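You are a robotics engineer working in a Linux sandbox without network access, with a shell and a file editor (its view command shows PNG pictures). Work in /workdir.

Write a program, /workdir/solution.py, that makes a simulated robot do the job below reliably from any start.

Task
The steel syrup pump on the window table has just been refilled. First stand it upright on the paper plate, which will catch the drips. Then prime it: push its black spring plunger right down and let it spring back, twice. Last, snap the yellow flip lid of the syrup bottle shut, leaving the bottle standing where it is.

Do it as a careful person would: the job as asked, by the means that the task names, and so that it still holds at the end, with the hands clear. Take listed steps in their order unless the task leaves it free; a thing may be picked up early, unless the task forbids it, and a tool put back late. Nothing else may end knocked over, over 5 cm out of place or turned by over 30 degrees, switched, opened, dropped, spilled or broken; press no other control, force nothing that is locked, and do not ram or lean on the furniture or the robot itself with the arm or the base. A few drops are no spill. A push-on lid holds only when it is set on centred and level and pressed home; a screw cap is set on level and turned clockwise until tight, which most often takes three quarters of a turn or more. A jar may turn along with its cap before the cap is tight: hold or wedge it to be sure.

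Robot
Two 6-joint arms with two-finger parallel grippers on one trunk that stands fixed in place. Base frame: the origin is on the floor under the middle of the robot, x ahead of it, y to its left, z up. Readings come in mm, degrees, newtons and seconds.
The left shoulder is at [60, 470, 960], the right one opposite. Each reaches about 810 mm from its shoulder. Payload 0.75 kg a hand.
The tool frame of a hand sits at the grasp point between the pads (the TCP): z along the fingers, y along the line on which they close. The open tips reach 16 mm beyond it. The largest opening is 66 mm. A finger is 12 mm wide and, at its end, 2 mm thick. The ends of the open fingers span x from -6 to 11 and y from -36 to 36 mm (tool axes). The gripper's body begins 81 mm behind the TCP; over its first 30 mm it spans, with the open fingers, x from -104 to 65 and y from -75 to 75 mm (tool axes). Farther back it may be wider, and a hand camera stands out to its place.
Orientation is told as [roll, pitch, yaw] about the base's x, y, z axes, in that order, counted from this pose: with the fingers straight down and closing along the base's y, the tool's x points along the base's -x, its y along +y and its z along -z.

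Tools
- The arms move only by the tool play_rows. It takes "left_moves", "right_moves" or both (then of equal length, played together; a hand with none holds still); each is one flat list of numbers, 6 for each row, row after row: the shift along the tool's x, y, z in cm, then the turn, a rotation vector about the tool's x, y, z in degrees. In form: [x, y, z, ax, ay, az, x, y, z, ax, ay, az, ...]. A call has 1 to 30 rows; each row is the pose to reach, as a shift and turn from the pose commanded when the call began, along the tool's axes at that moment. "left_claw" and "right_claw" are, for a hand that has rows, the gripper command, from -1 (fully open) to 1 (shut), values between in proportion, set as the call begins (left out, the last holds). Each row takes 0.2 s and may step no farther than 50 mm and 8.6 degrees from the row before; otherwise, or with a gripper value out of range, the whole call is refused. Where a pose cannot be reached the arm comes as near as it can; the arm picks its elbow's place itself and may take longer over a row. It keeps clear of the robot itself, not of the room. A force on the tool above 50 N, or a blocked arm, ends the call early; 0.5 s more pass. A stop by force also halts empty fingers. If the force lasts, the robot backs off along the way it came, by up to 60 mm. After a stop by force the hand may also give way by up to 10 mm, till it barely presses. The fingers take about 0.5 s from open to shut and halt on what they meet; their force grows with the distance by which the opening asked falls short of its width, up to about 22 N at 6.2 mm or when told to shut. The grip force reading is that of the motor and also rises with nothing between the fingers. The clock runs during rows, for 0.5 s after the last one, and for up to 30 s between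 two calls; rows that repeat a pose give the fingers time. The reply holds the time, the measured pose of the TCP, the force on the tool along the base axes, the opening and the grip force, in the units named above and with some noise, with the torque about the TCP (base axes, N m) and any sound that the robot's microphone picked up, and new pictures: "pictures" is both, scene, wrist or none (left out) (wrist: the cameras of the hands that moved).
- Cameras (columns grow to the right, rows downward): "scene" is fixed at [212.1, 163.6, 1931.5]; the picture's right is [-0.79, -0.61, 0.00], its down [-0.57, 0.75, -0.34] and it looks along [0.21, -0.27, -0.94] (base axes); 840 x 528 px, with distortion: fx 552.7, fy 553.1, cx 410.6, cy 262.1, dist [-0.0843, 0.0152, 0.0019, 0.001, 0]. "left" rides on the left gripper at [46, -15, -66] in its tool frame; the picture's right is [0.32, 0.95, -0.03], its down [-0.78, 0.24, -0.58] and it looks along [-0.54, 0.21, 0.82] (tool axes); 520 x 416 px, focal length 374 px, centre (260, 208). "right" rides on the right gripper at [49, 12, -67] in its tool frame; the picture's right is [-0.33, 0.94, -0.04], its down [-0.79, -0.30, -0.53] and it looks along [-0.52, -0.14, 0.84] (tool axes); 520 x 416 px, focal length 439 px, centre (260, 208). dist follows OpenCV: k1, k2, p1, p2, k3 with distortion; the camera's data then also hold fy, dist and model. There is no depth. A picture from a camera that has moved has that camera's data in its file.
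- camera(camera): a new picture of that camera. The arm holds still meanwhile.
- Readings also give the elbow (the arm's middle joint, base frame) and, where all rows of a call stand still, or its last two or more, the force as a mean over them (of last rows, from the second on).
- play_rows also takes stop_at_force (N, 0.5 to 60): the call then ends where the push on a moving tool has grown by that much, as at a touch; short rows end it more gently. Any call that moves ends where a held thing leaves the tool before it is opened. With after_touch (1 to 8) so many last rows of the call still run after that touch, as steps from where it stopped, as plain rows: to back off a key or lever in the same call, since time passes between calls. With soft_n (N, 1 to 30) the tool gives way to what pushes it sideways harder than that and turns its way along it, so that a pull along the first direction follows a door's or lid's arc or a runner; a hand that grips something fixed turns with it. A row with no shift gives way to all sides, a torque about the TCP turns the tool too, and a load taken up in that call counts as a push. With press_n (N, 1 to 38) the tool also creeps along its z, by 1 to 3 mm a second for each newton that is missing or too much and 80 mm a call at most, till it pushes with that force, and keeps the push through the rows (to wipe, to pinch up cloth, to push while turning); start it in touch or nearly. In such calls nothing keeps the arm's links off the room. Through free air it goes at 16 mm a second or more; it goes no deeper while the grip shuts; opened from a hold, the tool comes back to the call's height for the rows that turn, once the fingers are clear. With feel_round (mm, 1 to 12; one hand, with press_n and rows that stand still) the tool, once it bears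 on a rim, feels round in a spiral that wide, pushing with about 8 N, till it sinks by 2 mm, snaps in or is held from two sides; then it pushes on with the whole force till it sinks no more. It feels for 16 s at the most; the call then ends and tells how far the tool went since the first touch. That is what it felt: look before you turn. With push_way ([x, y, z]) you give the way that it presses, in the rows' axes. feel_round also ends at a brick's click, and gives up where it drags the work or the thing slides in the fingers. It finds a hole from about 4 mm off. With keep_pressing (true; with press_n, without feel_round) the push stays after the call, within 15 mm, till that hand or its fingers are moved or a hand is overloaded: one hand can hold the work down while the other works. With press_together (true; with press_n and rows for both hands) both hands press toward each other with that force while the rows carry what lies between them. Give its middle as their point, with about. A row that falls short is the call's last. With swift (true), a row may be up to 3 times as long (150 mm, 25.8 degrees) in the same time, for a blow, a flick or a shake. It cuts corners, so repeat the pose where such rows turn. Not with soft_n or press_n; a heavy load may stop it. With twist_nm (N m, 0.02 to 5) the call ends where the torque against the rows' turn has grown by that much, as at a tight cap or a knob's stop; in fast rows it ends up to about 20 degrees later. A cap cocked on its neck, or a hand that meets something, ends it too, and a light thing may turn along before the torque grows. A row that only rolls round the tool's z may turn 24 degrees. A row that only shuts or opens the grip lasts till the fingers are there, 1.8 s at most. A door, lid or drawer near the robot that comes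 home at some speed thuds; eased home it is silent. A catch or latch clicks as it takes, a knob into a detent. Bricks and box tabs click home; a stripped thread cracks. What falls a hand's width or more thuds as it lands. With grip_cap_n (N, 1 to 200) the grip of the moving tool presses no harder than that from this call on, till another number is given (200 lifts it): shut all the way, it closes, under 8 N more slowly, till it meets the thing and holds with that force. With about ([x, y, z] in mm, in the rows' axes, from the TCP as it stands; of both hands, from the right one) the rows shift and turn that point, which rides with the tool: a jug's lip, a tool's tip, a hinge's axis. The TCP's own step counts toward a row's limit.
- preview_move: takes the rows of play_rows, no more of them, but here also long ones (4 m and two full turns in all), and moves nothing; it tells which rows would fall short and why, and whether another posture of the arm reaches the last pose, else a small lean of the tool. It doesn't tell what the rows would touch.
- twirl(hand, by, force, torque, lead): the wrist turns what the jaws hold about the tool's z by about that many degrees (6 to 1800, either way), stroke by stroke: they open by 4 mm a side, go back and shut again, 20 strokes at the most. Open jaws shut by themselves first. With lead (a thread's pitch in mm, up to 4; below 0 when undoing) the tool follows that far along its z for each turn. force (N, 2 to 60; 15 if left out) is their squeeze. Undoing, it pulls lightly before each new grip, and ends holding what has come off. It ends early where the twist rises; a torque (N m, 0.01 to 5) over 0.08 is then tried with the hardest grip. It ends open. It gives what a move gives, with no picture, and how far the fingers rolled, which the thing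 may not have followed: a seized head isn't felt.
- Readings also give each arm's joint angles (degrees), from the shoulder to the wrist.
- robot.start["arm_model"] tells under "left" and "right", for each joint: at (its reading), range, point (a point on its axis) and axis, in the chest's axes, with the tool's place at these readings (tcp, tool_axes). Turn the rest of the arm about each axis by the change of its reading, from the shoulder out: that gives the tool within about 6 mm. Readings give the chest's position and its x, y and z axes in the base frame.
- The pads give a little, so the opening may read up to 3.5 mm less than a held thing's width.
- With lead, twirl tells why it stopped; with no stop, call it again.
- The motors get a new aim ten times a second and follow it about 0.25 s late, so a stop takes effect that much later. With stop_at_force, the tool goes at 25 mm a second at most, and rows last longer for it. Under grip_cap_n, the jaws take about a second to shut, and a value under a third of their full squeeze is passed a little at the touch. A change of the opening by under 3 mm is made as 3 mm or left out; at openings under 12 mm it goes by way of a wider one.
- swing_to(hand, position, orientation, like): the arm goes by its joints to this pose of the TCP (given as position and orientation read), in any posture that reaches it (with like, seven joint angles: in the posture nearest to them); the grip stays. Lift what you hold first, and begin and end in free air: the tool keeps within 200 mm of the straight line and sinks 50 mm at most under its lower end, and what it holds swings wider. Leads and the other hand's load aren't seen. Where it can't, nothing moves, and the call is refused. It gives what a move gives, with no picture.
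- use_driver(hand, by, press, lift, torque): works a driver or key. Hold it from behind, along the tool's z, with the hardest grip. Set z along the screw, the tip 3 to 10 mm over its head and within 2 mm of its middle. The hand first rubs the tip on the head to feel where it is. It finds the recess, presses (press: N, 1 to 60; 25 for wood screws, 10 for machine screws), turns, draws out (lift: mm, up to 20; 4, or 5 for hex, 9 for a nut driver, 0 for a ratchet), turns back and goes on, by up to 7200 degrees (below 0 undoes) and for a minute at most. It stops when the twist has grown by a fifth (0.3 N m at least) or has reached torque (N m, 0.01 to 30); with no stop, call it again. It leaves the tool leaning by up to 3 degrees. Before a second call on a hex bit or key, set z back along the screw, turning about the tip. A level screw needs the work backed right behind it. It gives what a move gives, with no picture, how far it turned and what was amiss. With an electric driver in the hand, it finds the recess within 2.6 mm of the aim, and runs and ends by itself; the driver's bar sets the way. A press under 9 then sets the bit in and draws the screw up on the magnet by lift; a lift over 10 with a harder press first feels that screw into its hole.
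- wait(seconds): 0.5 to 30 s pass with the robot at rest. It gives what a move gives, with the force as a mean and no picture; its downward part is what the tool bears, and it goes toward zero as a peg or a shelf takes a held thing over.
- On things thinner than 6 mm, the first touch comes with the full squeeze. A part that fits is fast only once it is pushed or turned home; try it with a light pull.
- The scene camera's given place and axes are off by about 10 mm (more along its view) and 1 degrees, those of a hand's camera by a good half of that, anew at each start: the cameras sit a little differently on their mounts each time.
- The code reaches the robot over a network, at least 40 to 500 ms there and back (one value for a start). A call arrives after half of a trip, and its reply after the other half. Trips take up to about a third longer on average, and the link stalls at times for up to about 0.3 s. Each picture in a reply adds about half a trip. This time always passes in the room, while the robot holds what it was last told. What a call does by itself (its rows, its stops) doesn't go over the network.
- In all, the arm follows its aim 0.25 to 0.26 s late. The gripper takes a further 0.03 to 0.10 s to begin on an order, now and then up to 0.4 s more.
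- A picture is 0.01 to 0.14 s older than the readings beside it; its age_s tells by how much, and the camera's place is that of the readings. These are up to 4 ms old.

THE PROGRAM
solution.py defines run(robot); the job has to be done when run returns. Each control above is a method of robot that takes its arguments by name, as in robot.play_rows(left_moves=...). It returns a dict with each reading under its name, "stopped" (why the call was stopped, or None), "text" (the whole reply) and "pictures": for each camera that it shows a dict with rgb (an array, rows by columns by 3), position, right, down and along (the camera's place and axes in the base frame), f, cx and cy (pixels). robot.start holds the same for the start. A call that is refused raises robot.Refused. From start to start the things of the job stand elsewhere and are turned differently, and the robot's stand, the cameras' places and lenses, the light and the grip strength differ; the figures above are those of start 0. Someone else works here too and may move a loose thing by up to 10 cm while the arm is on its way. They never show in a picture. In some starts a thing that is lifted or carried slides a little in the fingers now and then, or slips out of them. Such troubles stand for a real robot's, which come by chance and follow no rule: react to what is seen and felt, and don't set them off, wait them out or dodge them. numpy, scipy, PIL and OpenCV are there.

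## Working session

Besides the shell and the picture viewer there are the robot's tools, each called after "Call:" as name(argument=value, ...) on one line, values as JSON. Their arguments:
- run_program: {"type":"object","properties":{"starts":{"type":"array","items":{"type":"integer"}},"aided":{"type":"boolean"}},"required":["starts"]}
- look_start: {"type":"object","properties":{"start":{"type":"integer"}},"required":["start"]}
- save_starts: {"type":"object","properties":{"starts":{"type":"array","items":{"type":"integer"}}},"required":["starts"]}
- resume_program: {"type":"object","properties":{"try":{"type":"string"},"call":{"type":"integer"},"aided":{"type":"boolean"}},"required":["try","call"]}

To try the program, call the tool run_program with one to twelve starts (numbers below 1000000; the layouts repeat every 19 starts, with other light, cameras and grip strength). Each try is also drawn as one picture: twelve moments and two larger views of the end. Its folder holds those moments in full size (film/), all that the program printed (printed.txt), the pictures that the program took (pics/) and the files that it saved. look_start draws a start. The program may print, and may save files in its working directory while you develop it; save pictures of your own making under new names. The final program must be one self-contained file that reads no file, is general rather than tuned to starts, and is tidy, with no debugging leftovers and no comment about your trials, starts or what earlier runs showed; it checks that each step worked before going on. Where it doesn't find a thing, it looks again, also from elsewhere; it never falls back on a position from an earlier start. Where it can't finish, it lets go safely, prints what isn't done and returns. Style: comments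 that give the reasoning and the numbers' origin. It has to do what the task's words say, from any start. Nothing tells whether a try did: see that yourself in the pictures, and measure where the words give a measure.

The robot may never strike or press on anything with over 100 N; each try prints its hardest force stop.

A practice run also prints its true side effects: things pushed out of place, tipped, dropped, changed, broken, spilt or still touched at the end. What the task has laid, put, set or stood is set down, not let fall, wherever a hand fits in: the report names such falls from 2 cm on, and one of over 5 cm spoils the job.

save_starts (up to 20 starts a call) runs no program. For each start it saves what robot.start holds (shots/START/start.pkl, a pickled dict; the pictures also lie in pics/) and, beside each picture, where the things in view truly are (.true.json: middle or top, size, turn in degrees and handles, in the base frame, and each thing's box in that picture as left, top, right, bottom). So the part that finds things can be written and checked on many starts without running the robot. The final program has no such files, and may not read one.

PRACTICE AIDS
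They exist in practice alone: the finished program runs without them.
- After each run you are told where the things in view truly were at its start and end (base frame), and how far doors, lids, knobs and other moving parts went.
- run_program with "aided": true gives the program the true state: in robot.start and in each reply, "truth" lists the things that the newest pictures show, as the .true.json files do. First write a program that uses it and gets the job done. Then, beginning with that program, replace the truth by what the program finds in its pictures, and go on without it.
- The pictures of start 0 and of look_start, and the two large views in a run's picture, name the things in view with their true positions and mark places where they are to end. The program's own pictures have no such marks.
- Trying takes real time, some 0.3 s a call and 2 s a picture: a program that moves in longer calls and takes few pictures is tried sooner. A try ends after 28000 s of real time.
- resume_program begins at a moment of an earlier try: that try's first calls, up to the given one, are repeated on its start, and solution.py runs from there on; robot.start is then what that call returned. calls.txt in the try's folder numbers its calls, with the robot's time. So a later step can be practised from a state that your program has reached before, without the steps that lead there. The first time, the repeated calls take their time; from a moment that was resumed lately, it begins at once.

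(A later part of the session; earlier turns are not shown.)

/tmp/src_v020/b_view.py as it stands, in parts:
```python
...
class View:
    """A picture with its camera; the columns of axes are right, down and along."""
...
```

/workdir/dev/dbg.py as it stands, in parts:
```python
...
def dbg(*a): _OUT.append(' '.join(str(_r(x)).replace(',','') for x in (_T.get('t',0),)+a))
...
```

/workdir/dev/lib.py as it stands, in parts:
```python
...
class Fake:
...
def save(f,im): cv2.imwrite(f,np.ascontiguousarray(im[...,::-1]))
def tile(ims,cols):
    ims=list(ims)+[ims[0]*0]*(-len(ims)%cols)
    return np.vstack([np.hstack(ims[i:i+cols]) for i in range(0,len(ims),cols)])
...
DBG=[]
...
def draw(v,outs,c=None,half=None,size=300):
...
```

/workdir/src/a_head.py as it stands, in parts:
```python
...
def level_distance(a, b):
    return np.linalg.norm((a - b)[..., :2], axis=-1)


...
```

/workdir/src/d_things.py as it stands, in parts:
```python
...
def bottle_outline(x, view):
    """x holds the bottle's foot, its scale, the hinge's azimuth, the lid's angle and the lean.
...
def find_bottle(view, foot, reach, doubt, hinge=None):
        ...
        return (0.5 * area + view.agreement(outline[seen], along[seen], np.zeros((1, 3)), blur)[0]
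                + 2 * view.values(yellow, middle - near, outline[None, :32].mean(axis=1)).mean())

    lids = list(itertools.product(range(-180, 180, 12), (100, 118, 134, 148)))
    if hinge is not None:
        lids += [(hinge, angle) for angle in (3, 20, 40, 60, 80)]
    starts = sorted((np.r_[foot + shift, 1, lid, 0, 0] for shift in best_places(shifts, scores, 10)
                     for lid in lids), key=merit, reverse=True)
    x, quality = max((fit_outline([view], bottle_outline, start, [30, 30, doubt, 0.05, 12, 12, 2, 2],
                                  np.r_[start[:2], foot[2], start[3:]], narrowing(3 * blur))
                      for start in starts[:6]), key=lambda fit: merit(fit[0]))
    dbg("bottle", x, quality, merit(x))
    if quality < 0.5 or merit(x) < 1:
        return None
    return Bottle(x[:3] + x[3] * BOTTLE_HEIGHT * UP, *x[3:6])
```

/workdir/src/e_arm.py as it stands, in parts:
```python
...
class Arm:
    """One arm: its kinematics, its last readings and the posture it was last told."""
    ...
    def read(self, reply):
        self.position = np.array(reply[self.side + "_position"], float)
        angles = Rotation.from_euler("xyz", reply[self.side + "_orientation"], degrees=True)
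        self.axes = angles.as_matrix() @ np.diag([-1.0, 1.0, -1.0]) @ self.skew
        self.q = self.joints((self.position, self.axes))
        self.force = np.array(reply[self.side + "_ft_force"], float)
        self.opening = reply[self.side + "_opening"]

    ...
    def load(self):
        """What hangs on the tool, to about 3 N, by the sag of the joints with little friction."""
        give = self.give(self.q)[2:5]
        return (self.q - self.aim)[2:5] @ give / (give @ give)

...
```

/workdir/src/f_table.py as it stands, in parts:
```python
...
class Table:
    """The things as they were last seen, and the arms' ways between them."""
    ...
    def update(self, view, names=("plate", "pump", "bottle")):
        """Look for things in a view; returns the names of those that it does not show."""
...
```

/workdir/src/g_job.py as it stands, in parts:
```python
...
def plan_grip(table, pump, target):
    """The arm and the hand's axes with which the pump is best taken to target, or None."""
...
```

```bash
cd /workdir && cat dev/sum.py && python dev/sum.py 026 | cut -c1-250
```

```text
import sys,re,glob,pickle,numpy as np
num=lambda s:[float(x) for x in re.findall(r'-?\d+\.?\d*',s)]
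for d in sorted(sum((glob.glob(f'/workdir/runs/{a}*') for a in sys.argv[1:]),[]),key=lambda d:num(d)):
    L=open(d+'/dbg.txt').read().splitlines(); g=lambda t:[l for l in L if l.split(' ',1)[1].startswith(t)]
    F=lambda l:np.array(num(re.search(r'F \[([^]]*)\]',l)[1])); E=lambda l:num(re.search(r' e \[([^]]*)\]',l)[1]); T=lambda l:num(l.split('|')[1]) or [np.nan]*6
    o=[d.split('/')[-1]]
    B=g('bear')
    if B: o+=['carry',''.join(l.split("'")[1][0] if "'" in l else '-' for l in g('grip plan')),'h%.0f-%.0f tilt%.0f F%.0f e%.1f'%(min(T(l)[-2] for l in B),max(T(l)[-2] for l in B),max(T(l)[-1] for l in B),max(np.linalg.norm(F(l)) for l in B),max(E(l)[0] for l in B))]
    log=pickle.load(open(d+'/log.pkl','rb')); tr={}
    for n,k,r in log:
        for t in r.get('truth') or []: tr[t['name']]=t
    o+=['rel%.0f>%.0f'%(T(a)[-1],T(b)[-1]) for a,b in zip(g('unloaded'),g('righted'))]
    C=g('carried')
    if C and tr:
        c=num(C[-1])[1:]; e=np.subtract(tr['maple syrup pump']['centre'],tr['paper plate']['centre'])[:2]; a=np.radians(c[6]); R=np.array([[np.cos(a),np.sin(a)],[-np.sin(a),np.cos(a)]])
        y=np.radians(tr['maple syrup pump']['yaw']-90)
        o+=['err',(R@(e-c[:2])).round().astype(int),'arm',(-R@c[3:5]).round().astype(int),'out%.0f'%np.linalg.norm(e+100*np.array([np.cos(y),np.sin(y)]))]
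    if g('on plate'): o+=['seen%.0f/%.0f'%tuple(num(g('on plate')[-1])[1:])]
    o+=['|']+['%s%.0f'%(l.split()[3][0],num(l)[-1]) for l in g('plunger plan')]; cur=[]; lid=False
    for l in L:
        w=l.split()[1]
        if w=='lid': lid=True; o+=['|',l.split()[3][0]+'%.0f'%num(l)[1]]
        if w=='press': cur.append(l)
        if w=='stroke':
            full=[F(x)[2] for x in cur if T(x)[0]>=12.7]
            o+=['%.1f@%s/%.0f e%.1f d%.1f'%(max(T(x)[0] for x in cur),'%.0f'%full[0] if full else '-',max(np.linalg.norm(F(x)) for x in cur),-min(E(x)[0] for x in cur),num(l)[1])]; cur=[]
        if w=='released' and lid: o+=['F%.0f tilt%.0f d%.0f'%(F(cur[-1])[2],max(T(x)[-2] for x in cur),num(cur[-1])[1]-15)]; cur=[]
        if w=='sprung': o+=['s%.0f'%num(l)[1]]
        if w=='Lfolded': o+=['fold%.0f/%.0f F%.0f'%(T(l)[0],T(l)[-2],F(l)[2])]
        if w=='track': o+=['(%.0f %.2f)'%(num(l)[6],num(l)[10])]
    o+=['q%.2f'%min(num(l)[6] for l in g('pump'))] if g('pump') else []
    print(*o)
    for l in L:
        if re.search('MOVED|TROUBLE|stopped|thud',l) and not('left the tool' in l and ' light ' in (L+[''])[L.index(l)+1]): print('     ',l[:150])
026_start4 carry lr h28-64 tilt9 F45 e3.2 rel8>3 rel4>0 err [-10  -1] arm [ 4 -1] out68 seen31/69 | l582 13.0@30/39 e6.9 d-1.6 s-0 13.0@25/37 e6.2 d-1.6 s-1 | l-100 (137 0.93) (136 0.78) fold13/0 F-4 (14 0.88) F35 tilt0 d-4 (-5 0.67) q0.75
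026_start10 carry r h35-40 tilt2 F23 e2.0 rel5>1 err [-9 -2] arm [7 1] out72 seen28/72 | r535 13.0@24/41 e4.4 d-2.5 s-1 13.0@27/46 e4.5 d-3.0 s-1 | r70 (112 0.86) | r80 (114 0.83) (113 0.79) fold27/0 F6 (27 0.89) F6 tilt3 d-18 (7 0.78) F43 tilt1 d-11
026_start13 carry rr h20-48 tilt16 F31 e2.4 rel12>3 err [-7  4] arm [7 0] out71 seen31/70 | r669 13.0@38/42 e7.6 d-0.4 s-0 13.0@37/48 e8.3 d-1.2 s-1 | r70 (116 0.90) (117 0.92) fold14/0 F-2 (14 0.88) F13 tilt1 d-2 (4 0.90) q0.68
      55.0 TROUBLE the pump has slid in the fingers
026_start29 carry r h34-41 tilt2 F24 e1.9 rel0>0 err [-8 -5] arm [7 0] out71 seen28/74 | r532 13.0@19/34 e4.0 d-2.1 s-1 13.0@28/46 e6.6 d-3.3 s-0 | r70 (115 0.90) | r80 (115 0.84) (114 0.88) fold29/0 F7 (30 0.92) F6 tilt4 d-19 (5 0.81) F12 tilt0 d-10
026_start30 carry r h34-40 tilt2 F33 e2.4 rel3>0 err [3 2] arm [ 7 -1] out79 seen19/81 | r680 13.0@32/40 e6.6 d-1.3 s-0 13.0@32/43 e5.5 d-1.2 s-0 | l-90 (112 0.89) (111 0.86) fold5/0 F-5 (-0 0.85) F34 tilt0 d0 (-1 0.66) q0.68
026_start33 carry l h37-43 tilt2 F29 e3.1 rel2>0 err [16  0] arm [7 0] out76 seen26/79 | l645 13.0@31/42 e6.2 d-0.9 s1 13.0@23/36 e6.3 d-1.2 s-1 | l-100 (142 0.88) (138 0.84) fold6/2 F6 (-4 0.85) F44 tilt3 d1 (-9 0.73) q0.72
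026_start34 carry r h38-49 tilt2 F34 e2.2 rel2>1 err [0 2] arm [6 0] out76 seen23/77 | l652 13.0@38/43 e6.6 d-1.5 s0 13.0@30/40 e6.2 d-1.0 s0 | l-90 (121 0.86) (122 0.81) fold8/0 F5 (-0 0.83) F27 tilt1 d-4 (-0 0.64) q0.62
026_start35 carry r h34-45 tilt2 F33 e2.0 rel3>0 err [-1 -3] arm [ 6 -1] out75 seen22/78 | l670 13.0@31/48 e5.5 d-0.8 s-1 13.0@36/46 e7.9 d-0.5 s-1 | l-90 (119 0.95) (119 0.92) fold6/0 F5 (-2 0.79) F29 tilt2 d0 (-8 0.67) q0.66
```

```bash
cd /workdir && grep -v -E "travel|press" runs/026_start4/dbg.txt | head -75 | cut -c1-200; cat dev/p1.py
```

```text
1.5 mount left [47.9 -20.0 -63.3] 0.96
5.8 mount right [56.8 7.3 -65.3] 0.99
14.5 plate [561.5 127.0 812.5] 1.0 1.0
14.5 pump [531.0 -106.9 1025.3 1.0 -0.2] 0.81 0.8
14.5 bottle [369.7 214.1 792.7 1.1 -1.4 137.4 -0.4 0.2] 0.94 2.49
14.5 on plate 235.88 326.69
14.5 grip plan 14 ['left' 25.66 [15 12 7.74] 11.46 [-54.6 52.5 51.0 91.4 92.6 76.6]]
26.3 plate [561.5 126.9 812.6] 1.0 1.0
26.3 pump [531.0 -106.9 1025.3 1.1 -0.1] 0.81 0.88
26.3 bottle [390.2 231.1 792.5 1.0 -0.9 5.7 -0.2 -0.1] 0.57 1.05
38.3 plate [561.5 126.9 812.6] 1.0 1.0
38.3 pump [531.0 -107.0 1025.3 1.1 -0.2] 0.81 0.89
38.3 bottle [369.3 214.6 792.8 1.1 -1.2 139.7 -0.4 -0.1] 0.94 2.72
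49.9 pump [512.5 -126.7 1002.9 1.3 -0.1] 0.81 0.56
49.9 skew left [-1.28 0.11 -0.0] [-0.23 0.66 -1.08]
54.5 pump [514.0 -126.1 1004.5 0.0 0.1] 0.77 0.51
54.5 skew left [0.99 -0.36 0.68] [0.65 0.36 -0.24]
57.5 entry p [484.0 -106.8 962.4] e [-0.17 0.11 -1.84 0.14] F [-10 16 5] 66.0 | -0.0 [43.0 -9.2 42.6] 0.0 0
60.4 at p [515.6 -127.7 962.3] e [-0.14 0.22 -0.86 0.19] F [-12 15 6] 66.0 | -0.0 [11.4 11.7 42.7] 0.0 0
64.4 light p [518.0 -126.7 962.3] e [0.01 -0.14 -1.6 0.05] F [-12 20 6] 32.5 | -0.0 [9.0 10.7 42.7] 0.0 0
66.3    !! {'stopped': 'stopped in row 4 (left hand): the held thing left the tool; the commanded pose is now the measured one'}
67.8 light p [519.2 -127.3 966.6] e [0.03 -0.07 -0.18 0.12] F [5 -6 0] 30.0 | -0.0 [7.8 11.3 38.4] 0.0 0
69.4    !! {'stopped': 'stopped in row 3 (left hand): the held thing left the tool; the commanded pose is now the measured one'}
70.9 light p [519.4 -128.0 969.3] e [0.01 0.0 0.03 0.0] F [1 -2 -1] 28.5 | -0.0 [7.6 12.0 35.7] 0.0 0
72.5 shut p [519.4 -128.0 969.3] e [-0.01 0.11 0.62 -0.05] F [4 -6 0] 28.2 | -0.0 [7.6 12.0 35.7] 0.0 0
75.6 bear p [521.9 -128.5 1012.3] e [3.2 1.8 -1.3 -1.0] F [-2 1 -17] 27.2 | -0.0 [8.1 11.5 34.7] 40.0 2
75.6 plate [544.8 107.9 791.5] 0.96 1.0
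75.6 bottle [352.7 195.6 771.6 1.1 -3.2 137.3 -0.3 0.3] 0.93 2.72
79.0 bear p [537.6 -107.3 1011.9] e [2.9 2.2 -0.6 -1.0] F [-15 24 -17] 27.2 | -0.0 [8.4 11.3 33.1] 39.0 1
80.9 bear p [550.2 -85.2 1016.3] e [2.6 1.9 -1.9 -0.5] F [-18 28 -15] 27.0 | -0.0 [7.8 11.2 32.7] 42.0 2
82.9 bear p [560.7 -62.5 1015.8] e [2.2 2.0 -1.7 -0.4] F [-20 30 -15] 27.0 | -0.0 [7.3 10.5 32.2] 40.0 2
84.9 bear p [569.4 -38.7 1018.3] e [1.6 1.8 -2.1 -0.7] F [-20 31 -14] 27.0 | -0.0 [6.6 10.7 30.7] 41.0 3
86.8 bear p [573.4 -13.7 1012.3] e [1.4 1.9 -2.3 -0.6] F [-18 29 -14] 27.0 | -0.0 [6.6 9.7 30.7] 33.0 4
88.8 bear p [575.0 9.5 1011.2] e [1.6 1.6 -2.3 -0.4] F [-9 14 -14] 27.0 | -0.0 [6.0 9.5 30.8] 31.0 5
90.7 bear p [574.3 34.4 1009.6] e [1.6 1.7 -2.8 -0.5] F [-20 28 -16] 27.0 | -0.0 [5.7 8.6 30.4] 28.0 6
92.6 bear p [570.1 57.0 1012.6] e [1.4 1.7 -2.7 -0.8] F [-10 15 -16] 27.0 | -0.0 [4.9 9.0 29.4] 31.0 6
94.7 bear p [562.8 80.9 1013.1] e [1.4 1.4 -2.8 -0.5] F [-13 21 -16] 27.0 | -0.0 [5.2 8.1 29.9] 30.0 7
96.7 bear p [553.6 100.7 1013.0] e [1.2 1.5 -2.6 -0.7] F [-2 4 -14] 27.0 | -0.0 [4.4 7.3 30.0] 30.0 8
98.7 bear p [541.5 122.1 1012.5] e [1.3 1.0 -2.7 -0.3] F [-24 34 -16] 27.0 | -0.0 [4.5 6.9 29.5] 29.0 9
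98.7 carried [-22.8 -3.1 214.0] [-17.4 -15.5 -48.3] 40.57 [-55.3 55.9 43.0 83.5 94.2 80.9]
98.7 hanging 0
98.7 plate [544.9 107.8 791.5] 0.85 0.81
98.7 bottle [352.7 195.4 771.6 1.1 -1.5 139.5 -0.3 -0.1] 0.94 2.72
103.3 lowered p [542.5 121.4 987.8] e [0.7 1.0 -3.0 -0.3] F [-17 23 -11] 27.0 | -0.0 [5.5 6.6 30.2] 5.0 9
105.8 unloaded p [540.2 116.6 986.4] e [-0.74 0.19 0.56 0.01] F [-5 2 5] 27.0 | -0.0 [3.8 5.4 30.6] 6.0 8
108.2 righted p [525.5 105.5 983.7] e [-0.58 0.69 -0.91 -0.23] F [-18 30 -2] 27.5 | -0.0 [2.5 4.5 31.3] 7.0 3
110.0 opened p [525.4 104.8 987.3] e [-0.59 0.16 -0.64 -0.09] F [-16 26 1] 66.0 | -0.0 [-3.4 7.2 26.7] 7.0 2
113.3 backed p [473.3 61.0 997.8] e [-1.22 0.87 -0.67 -0.29] F [-13 30 0] 66.0 | -0.0 [48.7 51.0 16.2] 7.0 2
129.5 plate [545.7 107.7 791.5] 0.87 0.92
129.5 pump [509.4 107.2 1005.1 0.8 1.7] 0.92 0.8
129.5 bottle [352.9 195.3 771.6 1.1 -1.7 137.3 -0.3 0.2] 0.95 2.76
129.5 on plate 36.25 64.2
129.5 grip plan 19 ['right' 38.91 [-23 12 7.74] 23.91 [57.1 52.1 55.8 -127.4 31.0 -49.1]]
141.6 plate [545.7 107.7 791.5] 0.87 0.93
141.6 pump [509.4 107.3 1005.1 0.8 1.7] 0.92 0.77
141.6 bottle [352.9 195.2 771.6 1.1 -1.7 137.3 -0.3 0.2] 0.95 2.76
141.6 pump [512.4 119.9 1006.6 -4.3 0.6] 0.82 0.47
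141.6 skew right [4.3 -0.6 -0.0] [0.7 2.6 3.4]
147.7 pump [513.2 121.2 1012.0 0.5 -0.0] 0.76 0.45
147.7 skew right [-1.5 0.41 -0.98] [-0.5 1.4 2.6]
150.6 entry p [483.2 104.1 968.7] e [0.25 -0.43 0.86 0.21] F [-2 -2 4] 66.0 | -0.0 [38.8 7.9 45.3] 7.0 2
153.4 at p [516.1 121.4 969.4] e [0.28 0.59 -0.46 0.28] F [-14 -21 5] 66.0 | -0.0 [5.9 -9.4 44.6] 7.0 2
157.7 light p [517.1 121.7 970.6] e [0.42 0.06 0.3 0.21] F [-11 -16 4] 31.5 | -0.0 [4.9 -8.7 43.4] 7.0 2
159.2    !! {'stopped': 'stopped in row 3 (right hand): the held thing left the tool; the commanded pose is now the measured one'}
160.7 light p [517.8 122.5 973.2] e [0.0 0.0 -0.01 0.0] F [-1 -2 0] 29.8 | 0.0 [4.2 -9.5 40.8] 7.0 1
164.1 light p [518.1 122.4 975.3] e [-0.12 0.49 0.3 -0.16] F [0 -1 0] 29.0 | -0.0 [3.9 -9.4 38.7] 7.0 1
165.6 shut p [518.1 122.3 975.2] e [-0.18 0.6 0.25 -0.25] F [-2 -4 -1] 28.2 | -0.0 [3.9 -9.3 38.8] 7.0 1
168.8 bear p [522.5 122.8 1018.3] e [3.2 1.7 1.7 -0.7] F [4 6 -16] 27.2 | -0.0 [4.5 -11.8 36.7] 49.0 1
168.8 plate [549.8 121.4 797.7] 0.86 0.9
168.8 bottle [356.9 208.9 777.8 1.1 -0.7 137.1 -0.2 0.2] 0.86 2.6
171.7 bear p [533.7 120.3 1034.5] e [1.7 2.3 0.6 -0.1] F [-24 -35 -12] 27.0 | -0.0 [4.3 -12.3 36.5] 64.0 1
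171.7 carried [-22.8 -3.0 214.0] [-3.9 -0.6 -63.7] 28.14 [58.9 56.0 43.7 -109.4 32.3 -70.7]
171.7 hanging 0
171.7 plate [549.8 121.2 797.7] 0.8 0.83
171.7 bottle [356.7 208.9 777.8 1.1 0.1 136.5 -0.0 0.1] 0.86 2.52
exec(open('/workdir/dev/lib.py').read())
np.set_printoptions(precision=0,legacy='1.25')
import time
def world(s):
    T={}
    for k in range(s,76,19):
        for f in glob.glob(f'shots/{k}/pics/*.true.json'): T.update({t['name']:t for t in json.load(open(f))['things']})
    st=pickle.load(open(f'shots/{s}/start.pkl','rb')); arms=[Arm(Fake(st),x) for x in('left','right')]
    for a,y in zip(arms,(-14,12)): a.mount=np.array([48.,y,-66]),None
    t=Table(None,arms); t.plate=at_height(np.array(T['paper plate']['centre']),790)
    t.pump=Pump(at_height(np.array(T['maple syrup pump']['centre']),1004),T['maple syrup pump']['yaw']-90,0)
    if 'cane syrup bottle' in T and 'cane syrup bottle flip lid' in T:
        b=T['cane syrup bottle']; l=T['cane syrup bottle flip lid']
        t.bottle=Bottle(np.r_[b['centre'][:2],770+b['size'][2]],b['size'][2]/162,azimuth_of(l['axis'])-90,l['now'])
    else: t.bottle=Bottle(np.array([392.,-635,932]),1,-51,109)
    return t
if __name__=='__main__':
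  for s in range(19):
    t=world(s); DBG.clear(); t0=time.time()
    g=plan_grip(t,t.pump,t.plate)
    if not g: print(s,'no grip'); continue
    a,ax=g; q=a.joints((grip_point(t.pump,ax),ax)); c=plan_carry(t,a,a.tipped(q,azimuth_of(ax[:,2]),1008),t.pump.spout,t.plate); t.pump=c.pump
    d=DBG[-1]; print(s,d[1],d[2][0][0],np.array(d[2][2]),q,c.path[-1],round(c.merit),'dip',round(dip_of(a.pose(c.path[-1])[1][:,2])),round(wrapped(c.pump.spout)),end=' ')
    for f in(plan_plunger,plan_lid):
        try: f(t); d=DBG[-1]; print('|',d[1][0],np.array(d[2][:-1]),d[2][-1][2:5],end=' ')
        except Trouble as e: print(e,end=' ')
    print(round(time.time()-t0,1))
```

```bash
cd /workdir && cat dev/lib.py && cat > dev/p4.py <<'E'
exec(open('/workdir/dev/p1.py').read().split("if __name__")[0])
import sys
for name in sys.argv[1:]:
    log=pickle.load(open(f'runs/{name}/log.pkl','rb')); st=log[0][2]
    arms=[Arm(Fake(st),x) for x in('left','right')]
    for a,y in zip(arms,(-14,12)): a.mount=np.array([48.,y,-66]),None
    t=Table(None,arms); n=[k for a,k,_ in log if a=='note' and k['tag']=='scene'][0]
    t.update(View(n['picture'])); print(name,t.layout)
    for a in arms:
        t.arms=[a]; DBG.clear(); plan_grip(t,t.pump,t.plate); print(DBG[-1], level_distance(t.pump.top,a.shoulder), level_distance(t.plate,a.shoulder))
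E
python dev/p4.py 026_start4 026_start33; python dev/p1.py | cut -c1-130
```

```text
import glob,pickle,os,json,sys
for _f in sorted(glob.glob('/workdir/src/*.py')): exec(compile(open(_f).read(),_f,'exec'))
np.set_printoptions(precision=2,suppress=True,linewidth=200)
class Fake:
    def __init__(s,start): s.start=start
def save(f,im): cv2.imwrite(f,np.ascontiguousarray(im[...,::-1]))
def tile(ims,cols):
    ims=list(ims)+[ims[0]*0]*(-len(ims)%cols)
    return np.vstack([np.hstack(ims[i:i+cols]) for i in range(0,len(ims),cols)])
def jac(a,q):
    p,R=a.links(q)[2]; J=[]
    for d in np.eye(6)*1e-3:
        p2,R2=a.links(q+d)[2]; J.append(np.r_[(p2-p)/1000,np.radians(turn_vector(R2@R.T))]/np.radians(1e-3))
    return np.array(J).T
DBG=[]
def dbg(*a): DBG.append(a)
def wrap(a): return (a+180)%360-180
def draw(v,outs,c=None,half=None,size=300):
    im=v.picture['rgb']
    if c is None: o=np.zeros(2); k=size/im.shape[1]; im=cv2.resize(im,None,fx=k,fy=k,interpolation=cv2.INTER_AREA if k<1 else cv2.INTER_CUBIC)
    else:
        h=int(half/v.pixel_size(c)); o=v.project(c).astype(int)-h; k=size/2/h
        im=cv2.resize(np.pad(im,((900,900),(900,900),(0,0)))[o[1]+900:o[1]+900+2*h,o[0]+900:o[0]+900+2*h],(size,size),interpolation=cv2.INTER_CUBIC)
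    im=np.ascontiguousarray(im)
    for P in outs:
        for p in (v.project(P)-o+.5)*k-.5: cv2.circle(im,tuple(np.round(np.clip(p,-9999,9999)).astype(int).tolist()),1,(255,0,0),-1)
    return im
def noteview(k):
    v=View(k['picture'],k['position'],k['axes'])
    if k.get('tool') is not None:
        for side in(-1,1): v.free[v.covered_by(k['tool'][0]+finger_corners(k['opening']-2,side,(-1,60))@k['tool'][1].T)]=0
    return v
026_start4 (array([562., 127., 813.]), Pump(top=array([ 531., -107., 1025.]), spout=-68, lean=array([ 1., -0.,  0.])), Bottle(cap=array([370., 214., 964.]), size=1.0569886931247998, hinge=-1.4066061050586551, angle=137.3828969606053))
('grip plan', 8, ('left', 25.660038412655588, (15, 12, 7.736649490748732), 11.460038412655589, array([-55.,  53.,  51.,  91.,  93.,  77.]))) 744.7795956393891 607.6050960137525
('grip plan', 6, ('right', 22.142046397847842, (-60, 12, 7.736649490748732), 10.842046397847842, array([  56.,   58.,   39., -118.,   20.,  -61.]))) 594.6842844897885 779.6558726384036
026_start33 (array([580., 141., 795.]), Pump(top=array([ 527.,  -74., 1008.]), spout=72, lean=array([ 0., -1.,  0.])), Bottle(cap=array([373., 238., 935.]), size=0.9876909587749932, hinge=-2.522411601277395, angle=137.66918994598873))
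('grip plan', 6, ('left', 29.983125379323624, (23, 12, 5.928160618499838), 15.198643523824106, array([-50.,  52.,  56.,  97.,  76.,  71.]))) 716.8121907702892 615.4413405215276
('grip plan', 12, ('right', 20.315349472195805, (23, 12, 7.736649490748732), 5.3153494721958054, array([ 45.,  65.,  29., 111.,  18.,  69.]))) 612.5987473693219 802.3769705913188
0 20 r [23. 12.  8.] [ 12.  17. 121. 129.  47.  32.] [ 38.  35.  90. 156.  40.  20.] 24 dip -2 6 | r [-18.  38.  30.] [ 70. -33.  
1 12 l [-23.  12.   8.] [ -41.   47.   66. -105.   32.  -65.] [-13.  48.  64. -95.  84. -67.] 17 dip -2 -107 | l [18. 48. 29.] [76
2 11 l [-23.  12.   8.] [ -40.   43.   73. -110.   33.  -59.] [-10.  45.  70. -97.  79. -64.] 19 dip -2 -149 | l [18. 48. 29.] [75
3 30 r [23. 12.  8.] [ 28.  27. 105. 125.  41.  39.] [ 47.  54.  53. 141.  24.  37.] 24 dip -2 27 | l [-18.  48.  29.] [ 78. -23. 
4 17 r [-45.  12.   8.] [ 54.  35.  89. -96.  60. -58.] [  56.   58.   46. -129.   24.  -49.] 20 dip -2 -23 | l [-18.  48.  29.] [
5 20 r [23. 12.  8.] [ 13.  19. 119. 128.  46.  33.] [ 40.  35.  90. 156.  40.  20.] 24 dip -2 5 | r [-18.  38.  30.] [ 69. -33.  
6 20 r [23. 12.  8.] [ 17.  18. 120. 129.  46.  32.] [ 36.  39.  82. 150.  37.  26.] 25 dip -2 65 | r [-18.  38.  30.] [ 59. -30. 
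7 10 r [-23.  12.   6.] [  36.   16.  123. -129.   48.  -31.] [  46.   38.   85. -148.   39.  -26.] 5 dip -2 -71 | r [-18.  38.  3
8 19 r [23. 12.  8.] [ 26.  33.  94. 121.  38.  45.] [ 43.  59.  42. 128.  22.  51.] 20 dip -2 79 | l [-18.  38.  30.] [ 73. -34. 
9 25 r [23. 12.  8.] [ 25.  23. 112. 127.  44.  36.] [ 45.  52.  57. 145.  25.  33.] 25 dip -2 -12 | l [18. 48. 29.] [67. 21. 48.]
10 11 r [23. 12.  8.] [-79.  18. 119. 129.  46.  33.] [-54.  20. 118. 152.  53.  18.] 24 dip -2 39 | r [-18.  48.  29.] [ 91. -25.
11 10 r [23. 12.  6.] [ 12.  17. 122. 129.  47.  32.] [ 35.  39.  83. 148.  38.  27.] 24 dip -2 152 | r [-18.  38.  30.] [ 61. -30
12 18 r [23. 12.  8.] [ -8.  13. 128. 129.  49.  29.] [ 17.  27. 104. 153.  47.  20.] 24 dip -2 67 | r [-18.  48.  29.] [ 76. -22.
13 20 r [23. 12.  8.] [ -1.  23. 112. 127.  44.  36.] [ 24.  37.  86. 154.  38.  21.] 24 dip -2 -1 | r [-18.  38.  30.] [ 64. -31.
14 25 r [23. 12.  8.] [ 30.  28. 102. 125.  41.  40.] [ 45.  56.  48. 134.  24.  44.] 24 dip -2 72 | l [18. 48. 29.] [70. 21. 47.]
15 20 r [23. 12.  8.] [ 21.  20. 117. 128.  45.  33.] [ 42.  43.  74. 151.  33.  25.] 25 dip -2 10 | l [-18.  38.  30.] [ 68. -32.
16 15 r [23. 12.  8.] [ 19.  17. 121. 129.  47.  32.] [ 39.  44.  72. 145.  34.  31.] 24 dip -2 113 | l [18. 38. 26.] [60. 30. 39.
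17 4 r [60. 12.  8.] [ 9. 34. 90. 85. 76. 57.] [ 37.  46.  68. 143.  32.  34.] 21 dip -2 143 | l [-18.  24.  30.] [ 62. -57.  27.]
18 11 r [23. 12.  0.] [  5.  13. 128. 129.  49.  30.] [ 33.  35.  90. 157.  39.  19.] 24 dip -2 -73 | r [-18.  38.  30.] [ 69. -32
```

```bash
cd /workdir && sed -n '/lid plan/,$p' runs/026_start10/dbg.txt | cut -c1-190 | head -70
```

```text
189.3 lid plan right [70 22 23.58 2.86 [-57.9 -0.4 138.7 88.0 66.0 41.3]]
189.3 travel right [-78.6 -12.4 128.7 70.5 86.4 60.2] [[0 0] [160 8] [320 16] [500 25] [700 35]]
200.9 track [352.1 -621.4 776.6 0.9 -47.8 112.3 -0.0 0.5] 0.95 0.86 1.65
200.9 lid plan right [80 30 33.16 12.31 [-63.1 -0.8 135.4 69.5 72.1 44.5]]
200.9 travel right [-77.9 -9.1 119.6 59.3 93.8 60.7] [[0 0] [160 8] [320 16] [500 25] [700 35]]
205.2 track [349.6 -626.4 775.5 0.9 -48.3 114.2 -0.5 0.9] 0.93 0.83 1.63
209.5 track [364.4 -626.5 775.5 0.9 -46.6 113.0 -0.5 0.6] 0.93 0.79 1.63
209.5 Lseen [364.4 -626.5 926.3] p [321.2 -657.8 993.0] e [-0.87 -0.08 -0.25 -0.27] F [-1 -3 7] 65.9 | 109.6 [392.0 -635.0] 931.0 0 -141.0
209.5 skew right [-0.0 -7.4 -1.4] [0.6 3.3 -0.8]
215.6 Lsweep [0.66 -0.46 -0.03] p [380.8 -697.8 986.8] e [-0.88 0.69 -0.13 -0.44] F [-8 10 -1] 0.0 | 109.6 [392.0 -635.0] 931.0 0 -141.0
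218.2 Lsweep [0.66 -0.86 0.43] p [380.8 -698.2 939.8] e [-0.65 -0.54 -0.47 -0.17] F [1 -3 5] 0.0 | 109.6 [392.0 -635.0] 931.0 0 -141.0
220.4 Lsweep [-1.44 -1.03 -1.47] p [404.1 -682.4 937.9] e [1.09 -0.43 -0.53 -0.17] F [5 -11 -3] 0.0 | 109.6 [392.0 -635.0] 931.0 0 -141.0
222.3 Lsweep [-0.2 2.0 -0.9] p [393.6 -666.9 945.8] e [0.91 0.02 -0.19 -0.65] F [7 -12 -5] 0.0 | 91.1 [392.0 -634.0] 932.0 0 -141.0
223.7 Lsweep [1.05 0.27 -0.34] p [390.9 -664.5 957.0] e [1.09 -0.13 -0.14 -0.65] F [8 -9 -6] 0.0 | 88.3 [392.0 -635.0] 931.0 0 -141.0
225.1 Lsweep [0.37 -0.13 0.07] p [383.8 -658.1 965.0] e [1.04 0.02 0.16 -0.84] F [9 -11 -4] 0.0 | 79.1 [392.0 -635.0] 931.0 0 -141.0
226.5 Lsweep [0.8 0.38 0.34] p [376.3 -649.2 968.7] e [0.95 -0.19 -0.2 -1.0] F [10 -10 -4] 0.0 | 66.2 [392.0 -635.0] 931.0 0 -141.0
227.9 Lsweep [0.02 -0.22 1.42] p [367.3 -641.1 968.5] e [1.01 -0.44 -0.4 -0.53] F [8 -12 -3] 0.0 | 54.1 [392.0 -635.0] 931.0 0 -141.0
229.4 Lsweep [-0.43 -0.0 0.01] p [359.6 -633.2 961.3] e [0.8 -0.28 -0.45 -0.56] F [6 -11 -2] 0.0 | 41.6 [392.0 -635.0] 931.0 0 -141.0
231.1 Lfolded p [355.1 -628.0 952.3] e [-0.8 -0.29 -0.38 -0.57] F [2 -2 6] 0.0 | 27.0 [392.0 -635.0] 931.0 0 -141.0
237.0 track [376.2 -631.8 782.4 0.9 -50.4 26.8 0.7 -0.2] 0.94 0.89 1.45
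237.0 Lseen [376.2 -631.8 934.9] p [345.6 -658.3 999.9] e [-1.0 0.79 -0.22 -0.62] F [-5 13 -2] 65.9 | 27.0 [392.0 -635.0] 931.0 0 -141.0
243.5 press 36.48 [0.0 0.0] p [361.1 -630.7 972.3] e [-0.75 -0.5 -0.61 0.16] F [0 -3 6] 0.0 | 27.0 [392.0 -635.0] 931.0 0 -141.0
244.5 press 31.24 [-0.7 0.4] p [360.4 -630.3 967.1] e [-0.67 -0.42 -0.35 0.16] F [0 -3 6] 0.0 | 27.0 [392.0 -635.0] 931.0 0 -141.0
245.5 press 25.98 [-1.8 0.9] p [359.3 -629.8 961.9] e [-0.83 -0.23 -0.28 -0.1] F [0 -2 6] 0.0 | 27.0 [392.0 -635.0] 931.0 0 -141.0
246.7 press 20.35 [-1.4 -0.6] p [359.7 -631.3 956.3] e [-0.81 0.5 -0.53 -0.3] F [-8 9 1] 0.0 | 26.4 [392.0 -635.0] 932.0 0 -141.0
248.0 press 14.78 [-0.3 0.1] p [360.8 -630.6 950.7] e [-0.73 -0.31 -0.45 -0.58] F [0 -2 6] 0.0 | 20.5 [394.0 -636.0] 933.0 2 -141.0
249.0 press 10.9 [-1.0 1.2] p [360.1 -629.5 946.8] e [-0.91 -0.34 -0.5 -0.53] F [0 -3 7] 0.0 | 14.1 [394.0 -636.0] 933.0 2 -141.0
250.0 press 6.0 [-0.6 0.9] p [360.5 -629.8 941.9] e [-0.85 -0.42 -0.56 -0.48] F [-1 -2 6] 0.0 | 5.7 [395.0 -637.0] 934.0 3 -141.0
251.0 press 1.82 [-0.9 1.2] p [360.2 -629.5 937.7] e [-0.72 -0.7 -0.65 -0.24] F [2 -4 6] 0.0 | 5.5 [396.0 -636.0] 934.0 3 -141.0
252.0 press -2.67 [-1.7 -0.2] p [359.4 -630.9 933.2] e [-0.83 -0.57 -0.51 -0.23] F [0 -3 6] 0.0 | 5.5 [397.0 -637.0] 935.0 3 -141.0
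255.9 released p [361.0 -631.2 972.9] e [-0.82 0.65 -0.22 -0.58] F [-7 8 0] 0.0 | 5.5 [392.0 -635.0] 932.0 0 -141.0
259.7 track [376.2 -632.6 782.4 0.9 -50.9 6.8 0.5 0.1] 0.94 0.78 1.28
259.7 Lseen [376.2 -632.6 935.2] p [347.0 -663.0 1001.9] e [-0.9 0.6 -0.41 -0.52] F [-6 10 -1] 65.7 | 5.5 [392.0 -635.0] 932.0 0 -141.0
266.5 press 34.04 [0.0 0.0] p [360.5 -629.8 970.2] e [-0.6 -0.42 -0.42 -0.3] F [0 -3 6] 0.0 | 5.5 [392.0 -635.0] 932.0 0 -141.0
267.6 press 29.6 [-0.5 0.2] p [360.0 -629.6 965.8] e [-0.57 -0.46 -0.21 -0.22] F [1 -2 7] 0.0 | 5.5 [392.0 -635.0] 932.0 0 -141.0
268.7 press 24.06 [-1.7 0.8] p [358.8 -629.0 960.3] e [-0.67 -0.2 -0.04 -0.47] F [1 -1 6] 0.0 | 5.5 [392.0 -635.0] 932.0 0 -141.0
269.9 press 19.92 [-1.9 0.6] p [358.6 -629.2 956.2] e [-0.89 0.53 -0.42 -0.3] F [-7 9 1] 0.0 | 5.5 [392.0 -635.0] 932.0 0 -141.0
271.2 press 14.74 [-0.7 -0.4] p [359.8 -630.2 951.0] e [-0.64 -0.6 -0.68 -0.15] F [1 -2 7] 0.0 | 5.5 [392.0 -635.0] 932.0 0 -141.0
272.2 press 9.68 [-1.6 1.3] p [358.9 -628.5 945.9] e [-0.69 -0.42 -0.55 -0.16] F [1 -2 7] 0.0 | 5.5 [392.0 -635.0] 932.0 0 -141.0
273.3 press 7.98 [0.1 -0.8] p [360.6 -630.6 944.1] e [-0.9 -0.48 0.1 0.03] F [2 -3 10] 0.0 | 5.2 [392.0 -634.0] 931.0 0 -141.0
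274.3 press 7.27 [0.7 -1.7] p [361.2 -631.5 943.4] e [-1.35 0.27 1.04 0.07] F [-4 8 10] 0.0 | 4.9 [391.0 -633.0] 932.0 1 -141.0
275.4 press 6.85 [0.8 -1.3] p [361.3 -631.1 943.0] e [-1.76 -0.79 1.58 0.01] F [0 -4 18] 0.0 | 4.7 [391.0 -633.0] 932.0 1 -141.0
276.4 press 6.65 [0.5 -1.2] p [361.0 -631.0 942.8] e [-2.2 -1.0 2.1 0.2] F [2 -5 26] 0.0 | 4.4 [390.0 -633.0] 933.0 1 -141.0
277.4 press 6.45 [0.6 -0.9] p [361.1 -630.7 942.6] e [-2.7 -1.3 2.5 0.4] F [0 -1 29] 0.0 | 4.1 [390.0 -633.0] 932.0 1 -141.0
278.4 press 6.15 [0.8 -1.1] p [361.3 -630.9 942.3] e [-3.2 -0.5 3.0 0.6] F [-6 9 30] 0.0 | 3.9 [391.0 -633.0] 932.0 1 -141.0
279.4 press 5.55 [0.9 -1.0] p [361.4 -630.8 941.7] e [-3.6 -1.7 3.5 1.0] F [2 -4 40] 0.0 | 3.5 [391.0 -633.0] 932.0 1 -141.0
280.5    !! {'heard': 'click'}
280.5 press 3.64 [0.5 0.0] p [361.0 -629.8 939.8] e [-3.8 -1.9 3.8 1.2] F [1 -3 43] 0.0 | -0.0 [392.0 -634.0] 932.0 0 -141.0
285.0 released p [361.6 -630.7 970.3] e [-0.53 0.34 -0.32 -0.61] F [-7 9 -2] 0.0 | -0.0 [392.0 -634.0] 931.0 0 -141.0
289.0 track [376.0 -632.7 782.6 0.9 -51.2 -0.9 0.7 0.2] 0.95 0.64 1.11
289.0 Lseen [376.0 -632.7 935.8] p [346.8 -663.6 1001.1] e [-0.55 0.59 -0.25 -0.69] F [-2 5 -1] 65.9 | -0.0 [392.0 -634.0] 931.0 0 -141.0
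289.0 travel right [0.0 -19.0 90.0 0.0 109.0 0.0] [[797 0] [244 8] [382 16] [563 25] [758 35]]
300.1 plate [449.4 -843.3 799.7] 0.9 0.71
300.1 pump [427.0 -860.8 1013.7 0.4 -0.3] 0.85 0.65
300.1 bottle [394.9 -632.2 779.7 1.0 -51.2 -2.1 -0.0 0.1] 0.99 1.82
300.1 on plate 28.43 71.6
300.1 on plate 28.43 71.6
```

```bash
cd /workdir && grep -E "skew|plan|^[0-9.]* (pump|plate)" runs/026_start10/dbg.txt | cut -c1-150; echo; grep -E "skew|track" runs/026_start29/dbg.txt | cut -c1-150; python - <<'E'
import pickle
for s in (10,29):
    log=pickle.load(open(f'/workdir/runs/026_start{s}/log.pkl','rb')); tr={}
    for n,k,r in log:
        for t in r.get('truth') or []: tr[t['name']]=t
    print(tr['cane syrup bottle'], tr['maple syrup pump'])
E
```

```text
16.6 plate [459.8 -830.9 776.7] 1.0 1.0
16.6 pump [282.3 -932.0 990.5 0.5 -0.3] 0.81 0.68
16.6 grip plan 12 ['right' 38.68 [23 12 7.74] 23.68 [-52.2 20.6 119.3 152.7 55.3 17.2]]
30.7 plate [459.8 -830.9 776.7] 1.0 1.0
30.7 pump [282.3 -932.5 990.4 0.7 -0.4] 0.81 0.65
30.7 pump [271.0 -937.8 985.3 2.1 2.4] 0.82 0.53
30.7 skew right [-2.1 -2.4 -0.0] [-0.0 3.2 -0.0]
36.0 pump [275.0 -938.7 994.1 -0.6 -0.3] 0.76 0.47
36.0 skew right [0.09 -0.77 0.68] [0.8 3.7 0.4]
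54.6 plate [452.6 -837.2 780.7] 1.0 1.0
67.8 plate [452.6 -837.3 780.7] 0.81 0.6
93.8 plate [453.2 -838.0 780.7] 0.9 0.88
93.8 pump [430.5 -855.2 994.6 0.3 -0.3] 0.84 0.65
93.8 plunger plan right [-18 48 29.33 [-40.1 12.1 90.9 -22.5 43.7 -144.4]] 534.68
104.0 plate [453.4 -837.9 780.7] 0.72 0.55
104.0 pump [430.6 -855.1 994.7 0.5 -0.2] 0.73 0.48
113.9 plate [453.2 -838.0 780.7] 0.9 0.88
113.9 pump [430.5 -855.3 994.6 0.3 -0.3] 0.84 0.65
123.9 pump [425.1 -878.0 1018.0 -6.4 -3.2] 0.82 0.53
123.9 skew right [6.4 3.2 -0.0] [0.8 -3.4 0.2]
127.8 pump [424.5 -861.2 1012.8 0.4 0.4] 0.76 0.63
127.8 skew right [1.0 -3.3 1.0] [3.9 -2.9 1.8]
153.3 pump [428.3 -860.8 1014.0 1.3 -3.0] 0.81 0.55
177.5 pump [427.7 -860.8 1013.8 1.3 -3.1] 0.79 0.56
189.3 plate [449.4 -843.2 799.7] 0.91 0.72
189.3 pump [426.9 -860.5 1013.7 0.3 -0.4] 0.85 0.66
189.3 lid plan right [70 22 23.58 2.86 [-57.9 -0.4 138.7 88.0 66.0 41.3]]
200.9 lid plan right [80 30 33.16 12.31 [-63.1 -0.8 135.4 69.5 72.1 44.5]]
209.5 skew right [-0.0 -7.4 -1.4] [0.6 3.3 -0.8]
300.1 plate [449.4 -843.3 799.7] 0.9 0.71
300.1 pump [427.0 -860.8 1013.7 0.4 -0.3] 0.85 0.65

23.9 skew right [-1.9 -2.4 -0.0] [0.1 3.1 0.3]
29.1 skew right [0.31 -1.1 0.7] [1.0 3.6 1.1]
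96.3 skew right [6.2 3.7 -0.0] [0.7 -3.6 0.6]
101.7 skew right [1.3 -3.5 1.3] [4.3 -3.2 2.2]
173.1 track [353.3 -623.0 776.0 1.0 -48.7 115.0 -0.6 1.3] 0.95 0.9 1.67
176.8 track [349.3 -625.3 774.7 0.9 -48.5 114.7 -0.5 0.9] 0.93 0.84 1.61
181.0 track [364.2 -625.2 774.8 0.9 -47.7 113.9 -1.0 0.9] 0.94 0.88 1.65
181.0 skew right [0.1 -7.6 -1.5] [0.9 3.4 -0.3]
207.9 track [376.7 -630.5 781.8 0.9 -51.9 29.5 0.9 -0.2] 0.94 0.92 1.49
230.2 track [376.6 -631.5 782.1 0.9 -52.0 5.2 0.5 0.4] 0.95 0.81 1.31
252.6 track [376.1 -631.9 782.2 0.9 -52.0 0.1 0.7 0.5] 0.95 0.66 1.15
{'name': 'cane syrup bottle', 'centre': [392.0, -634.0, 847.0], 'size': [73.0, 47.0, 168.0], 'yaw': -141.0, 'tilt': 0, 'foot_top_z': [763.0, 931.0]} {'name': 'maple syrup pump', 'centre': [423.0, -863.0, 870.0], 'size': [110.0, 110.0, 200.0], 'yaw': 127.0, 'tilt': 0, 'foot_top_z': [770.0, 970.0]}
{'name': 'cane syrup bottle', 'centre': [392.0, -634.0, 847.0], 'size': [73.0, 47.0, 168.0], 'yaw': -141.0, 'tilt': 0, 'foot_top_z': [763.0, 931.0]} {'name': 'maple syrup pump', 'centre': [422.0, -866.0, 870.0], 'size': [110.0, 110.0, 200.0], 'yaw': 136.0, 'tilt': 0, 'foot_top_z': [770.0, 970.0]}
```

```bash
cd /workdir && cat > dev/v11.py <<'E'
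exec(open('/workdir/dev/lib.py').read())
R=[]
for s in range(0,76):
    st=pickle.load(open(f'shots/{s}/start.pkl','rb')); T={}
    for f in glob.glob(f'shots/{s}/pics/*scene*.true.json'): T.update({t['name']:t for t in json.load(open(f))['things']})
    b=T.get('cane syrup bottle')
    if not b: continue
    v=View(st['pictures']['scene']); t=Table(None,[])
    if t.update(v,['plate','bottle']): continue
    R.append((s,t.bottle.size,b['size'][2]/162,DBG[-1][2],t.height-b['foot_top_z'][0]))
R=np.array(R); R=R[R[:,3]>0.8]; e=R[:,1]/R[:,2]
print(len(R),'true sd',R[:,2].std(),'ratio',e.mean(),e.std(),np.sort(e)); print(np.polyfit(R[:,2],R[:,1],1)); print('table',R[:,4].mean(),R[:,4].std())
E
python dev/v11.py; python dev/sum.py 024 025 | grep -o -E "^0[0-9_a-z]*|fold[^(]*|F[0-9]* tilt[0-9]* d[-0-9]*" | tr '\n' ' '
```

```text
70 true sd 0.0477876855852868 ratio 1.004111236174129 0.02331618183909865 [0.97 0.97 0.97 0.97 0.98 0.98 0.98 0.98 0.98 0.98 0.98 0.98 0.98 0.98 0.98 0.99 0.99 0.99 0.99 0.99 0.99 0.99 0.99 0.99 0.99 0.99 0.99 0.99 1.   1.   1.   1.   1.   1.   1.   1.   1.   1.   1.
 1.   1.01 1.01 1.01 1.01 1.01 1.01 1.01 1.01 1.01 1.01 1.01 1.01 1.01 1.02 1.02 1.02 1.02 1.02 1.03 1.03 1.03 1.03 1.04 1.04 1.04 1.05 1.05 1.06 1.07 1.08]
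[0.6  0.41]
table 0.7747019947044675 11.373227492983816
024_start7 024_start15 024_start16 024_start17 024_start18 024_start19 024_start20 024_start21 024_start22 024_start23 024_start24 024_start25 025_start18 025_start26 025_start27 025_start28 025_start29 025_start30 025_start31 025_start32 
```

```bash
cd /workdir && sed -i 's/\[30, 30, doubt, 0.05, 12, 12, 2, 2\]/[30, 30, doubt, 0.12, 12, 12, 2, 2]/' src/d_things.py && python dev/v11.py; cat dev/v6.py; python - <<'E'
import glob,pickle,re,numpy as np
num=lambda s:[float(x) for x in re.findall(r'-?\d+\.?\d*',s)]
for d in sorted(glob.glob('/workdir/runs/02[0-6]*')):
    try: L=open(d+'/dbg.txt').read().splitlines()
    except: continue
    tr=[num(l)[9] for l in L if ' track ' in l and len(num(l))>=12]
    if not tr: continue
    T={}
    for n,k,r in pickle.load(open(d+'/log.pkl','rb')):
        for t in r.get('truth') or []: T[t['name']]=t
    print(d[-12:],np.round(np.array(tr)/(T['cane syrup bottle']['size'][2]/162),2))
E
```

```text
71 true sd 0.04748640341777413 ratio 1.0080975512155925 0.021849205740415236 [0.94 0.99 0.99 0.99 0.99 0.99 0.99 0.99 0.99 0.99 0.99 0.99 0.99 1.   1.   1.   1.   1.   1.   1.   1.   1.   1.   1.   1.   1.   1.   1.   1.   1.   1.   1.   1.   1.   1.   1.   1.   1.   1.01
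 1.01 1.01 1.01 1.01 1.01 1.01 1.01 1.01 1.01 1.01 1.01 1.01 1.01 1.01 1.01 1.01 1.01 1.02 1.02 1.02 1.02 1.02 1.02 1.03 1.03 1.03 1.04 1.04 1.06 1.07 1.08 1.09]
[0.78 0.23]
table 0.6480404367692271 11.342463967903578
# track_bottle on all hand views of the lid step
exec(open('/workdir/dev/lib.py').read())
import time
np.set_printoptions(precision=0,legacy='1.25')
Z=[];F=None;ims=[]; rng=np.random.default_rng(int(os.environ.get('SEED',0))); S={0:[],1:[],2:[]}
for a in sorted(sum((glob.glob(f'/workdir/runs/{a}*') for a in sys.argv[1:]),[])):
    L=pickle.load(open(f'{a}/log.pkl','rb')); last=None
    for k in [k for n,k,o in L if n=='note' and k['tag']=='hand']:
        b,l=k['truth']['cane syrup bottle'],k['truth']['cane syrup bottle flip lid']
        if not b or not l: continue
        cap=np.r_[b['centre'][:2],b['foot_top_z'][1]]; v=noteview(k); dist=np.linalg.norm(v.position-cap)
        if np.linalg.norm(v.middle(cap[2])-cap)>75 or dist>300: continue
        first=dist>200
        if first or last is None: last=Bottle(at_height(cap,b['foot_top_z'][0]+162)+rng.normal(0,5,3),1.0,azimuth_of(l['axis'])-90+rng.normal(0,7),l['now']+rng.normal(0,10))
        DBG.clear(); t0=time.time(); r=track_bottle(v,last,70 if first else 30,10 if first else 3)
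        if not DBG: print(a,k['t'],'none'); continue
        d=DBG[-1]; x=d[1]; e=(x[:3]+x[3]*162*UP-cap)
        row=np.r_[e@v.axes,100*(x[3]-b['size'][2]/162),wrap(x[4]-azimuth_of(l['axis'])+90),x[5]-l['now'],100*d[3]]
        S[0 if first else 1 if l['now']>60 else 2].append(row)
        if abs(row[3])>10 or abs(row[4])>12 or abs(row[5])>15 or r is None:
            print(a[-11:],k['t'],'FAR' if first else '',row,'size %.2f true angle %.0f'%(x[3],l['now']),r is not None)
            P,_,seen=bottle_outline(x,v); ims.append(draw(v,[P[seen]],cap+10*UP,55,260))
        if r and first: F=(v.position,r)
        elif r and F:
            d1=np.linalg.norm(F[0]-F[1].cap); d2=np.linalg.norm(v.position-r.cap); u=unit(r.cap-v.position); step=np.linalg.norm(r.cap-F[0])-d2
            Z.append([b['size'][2]/162,r.size,step/(d1/F[1].size-d2/r.size),np.hypot(*np.subtract(l['hinge'] if 'hinge' in l else [0,0,0],b['centre'])[:2])/18.5]); F=None
        last=r or last
for k,E in S.items(): print(k,len(E),'mean',np.mean(E,0),'std',np.std(E,0),'minq',np.min(E,0)[-1].round())
if ims: save('/workdir/pics/v6.png',tile(ims[-15:],min(5,len(ims))))
Z=np.array(Z); print((100*Z.T[:3]).round()); print((100*(Z[:,1:3]-Z[:,:1])).mean(0).tolist(),(100*(Z[:,1:3]-Z[:,:1])).std(0).tolist())
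/020_start10 [0.95 0.92 0.91 0.92 0.94 0.93 0.94 0.94]
/020_start11 [0.97 0.97 0.97 0.97 0.97 0.98 0.99]
/020_start12 [1.02 1.01 1.01 1.01]
/020_start13 [0.98 0.97 0.98 0.97]
/020_start14 [1.04 1.03 1.03 1.04 1.04]
s/020_start3 [0.99 0.98 0.98 0.99]
s/020_start4 [0.96 0.96 0.96 0.96]
s/020_start5 [1.02 1.02 1.02 1.03]
s/020_start6 [0.96 0.95 0.96 0.96]
s/020_start7 [0.98 0.98 0.98 0.99]
/026_start10 [0.92 0.9  0.9  0.91 0.91 0.92]
/026_start13 [0.98 0.97 0.97 0.97]
/026_start29 [0.92 0.9  0.91 0.91 0.92 0.92]
/026_start30 [0.97 0.97 0.99 0.98]
/026_start33 [1.01 1.01 1.02 1.02]
/026_start34 [0.98 0.97 0.98 0.98]
/026_start35 [0.99 0.99 1.   1.  ]
s/026_start4 [0.95 0.94 0.94 0.95]
```

```bash
cd /workdir && cat > dev/v11.py <<'E'
exec(open('/workdir/dev/lib.py').read())
R=[];ims=[]
for s in range(0,76):
    st=pickle.load(open(f'shots/{s}/start.pkl','rb')); T={}
    for f in glob.glob(f'shots/{s}/pics/*scene*.true.json'): T.update({t['name']:t for t in json.load(open(f))['things']})
    b=T.get('cane syrup bottle')
    if not b: continue
    v=View(st['pictures']['scene']); t=Table(None,[])
    if t.update(v,['plate','bottle']): continue
    R.append((s,t.bottle.size,b['size'][2]/162,DBG[-1][2],t.height-b['foot_top_z'][0]))
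    if abs(R[-1][1]/R[-1][2]-1)>.032:
        x=DBG[-1][1]; print(np.array(R[-1]),s%19,x[3:6],T['cane syrup bottle flip lid']['now']); P,_,seen=bottle_outline(x,v); ims.append(draw(v,[P[seen]],t.bottle.cap,60,240))
R=np.array(R); R=R[R[:,3]>0.8]; e=R[:,1]/R[:,2]
print(len(R),'ratio',e.mean(),e.std()); save('pics/v11.png',tile(ims,4))
E
python dev/v11.py
```

```text
[17.    1.01  0.98  0.92 -0.99] 17 [  1.01  -5.4  125.45] 116.3
[36.    1.02  0.98  0.78 -9.45] 17 [  1.02  -1.87 123.38] 116.3
[37.    1.04  0.95  0.85  2.2 ] 18 [ 1.04 -4.92 98.9 ] 109.0
[43.    1.02  0.96  0.92  6.52] 5 [  1.02  -0.13 111.04] 120.0
[54.    1.    0.96  0.91 -4.81] 16 [  1.    -7.7  112.91] 120.0
[56.    1.03  0.95  0.92 21.68] 18 [  1.03  -5.11 100.7 ] 109.0
[67.    0.97  1.04  0.9  16.28] 10 [  0.97 -55.59 114.32] 109.6
[ 73.     1.03   0.96   0.85 -10.72] 16 [  1.03 -12.11 111.9 ] 120.0
[74.    1.02  0.98  0.82 24.6 ] 17 [  1.02  -4.68 124.74] 116.3
71 ratio 1.0080975512155925 0.021849205740415236
```

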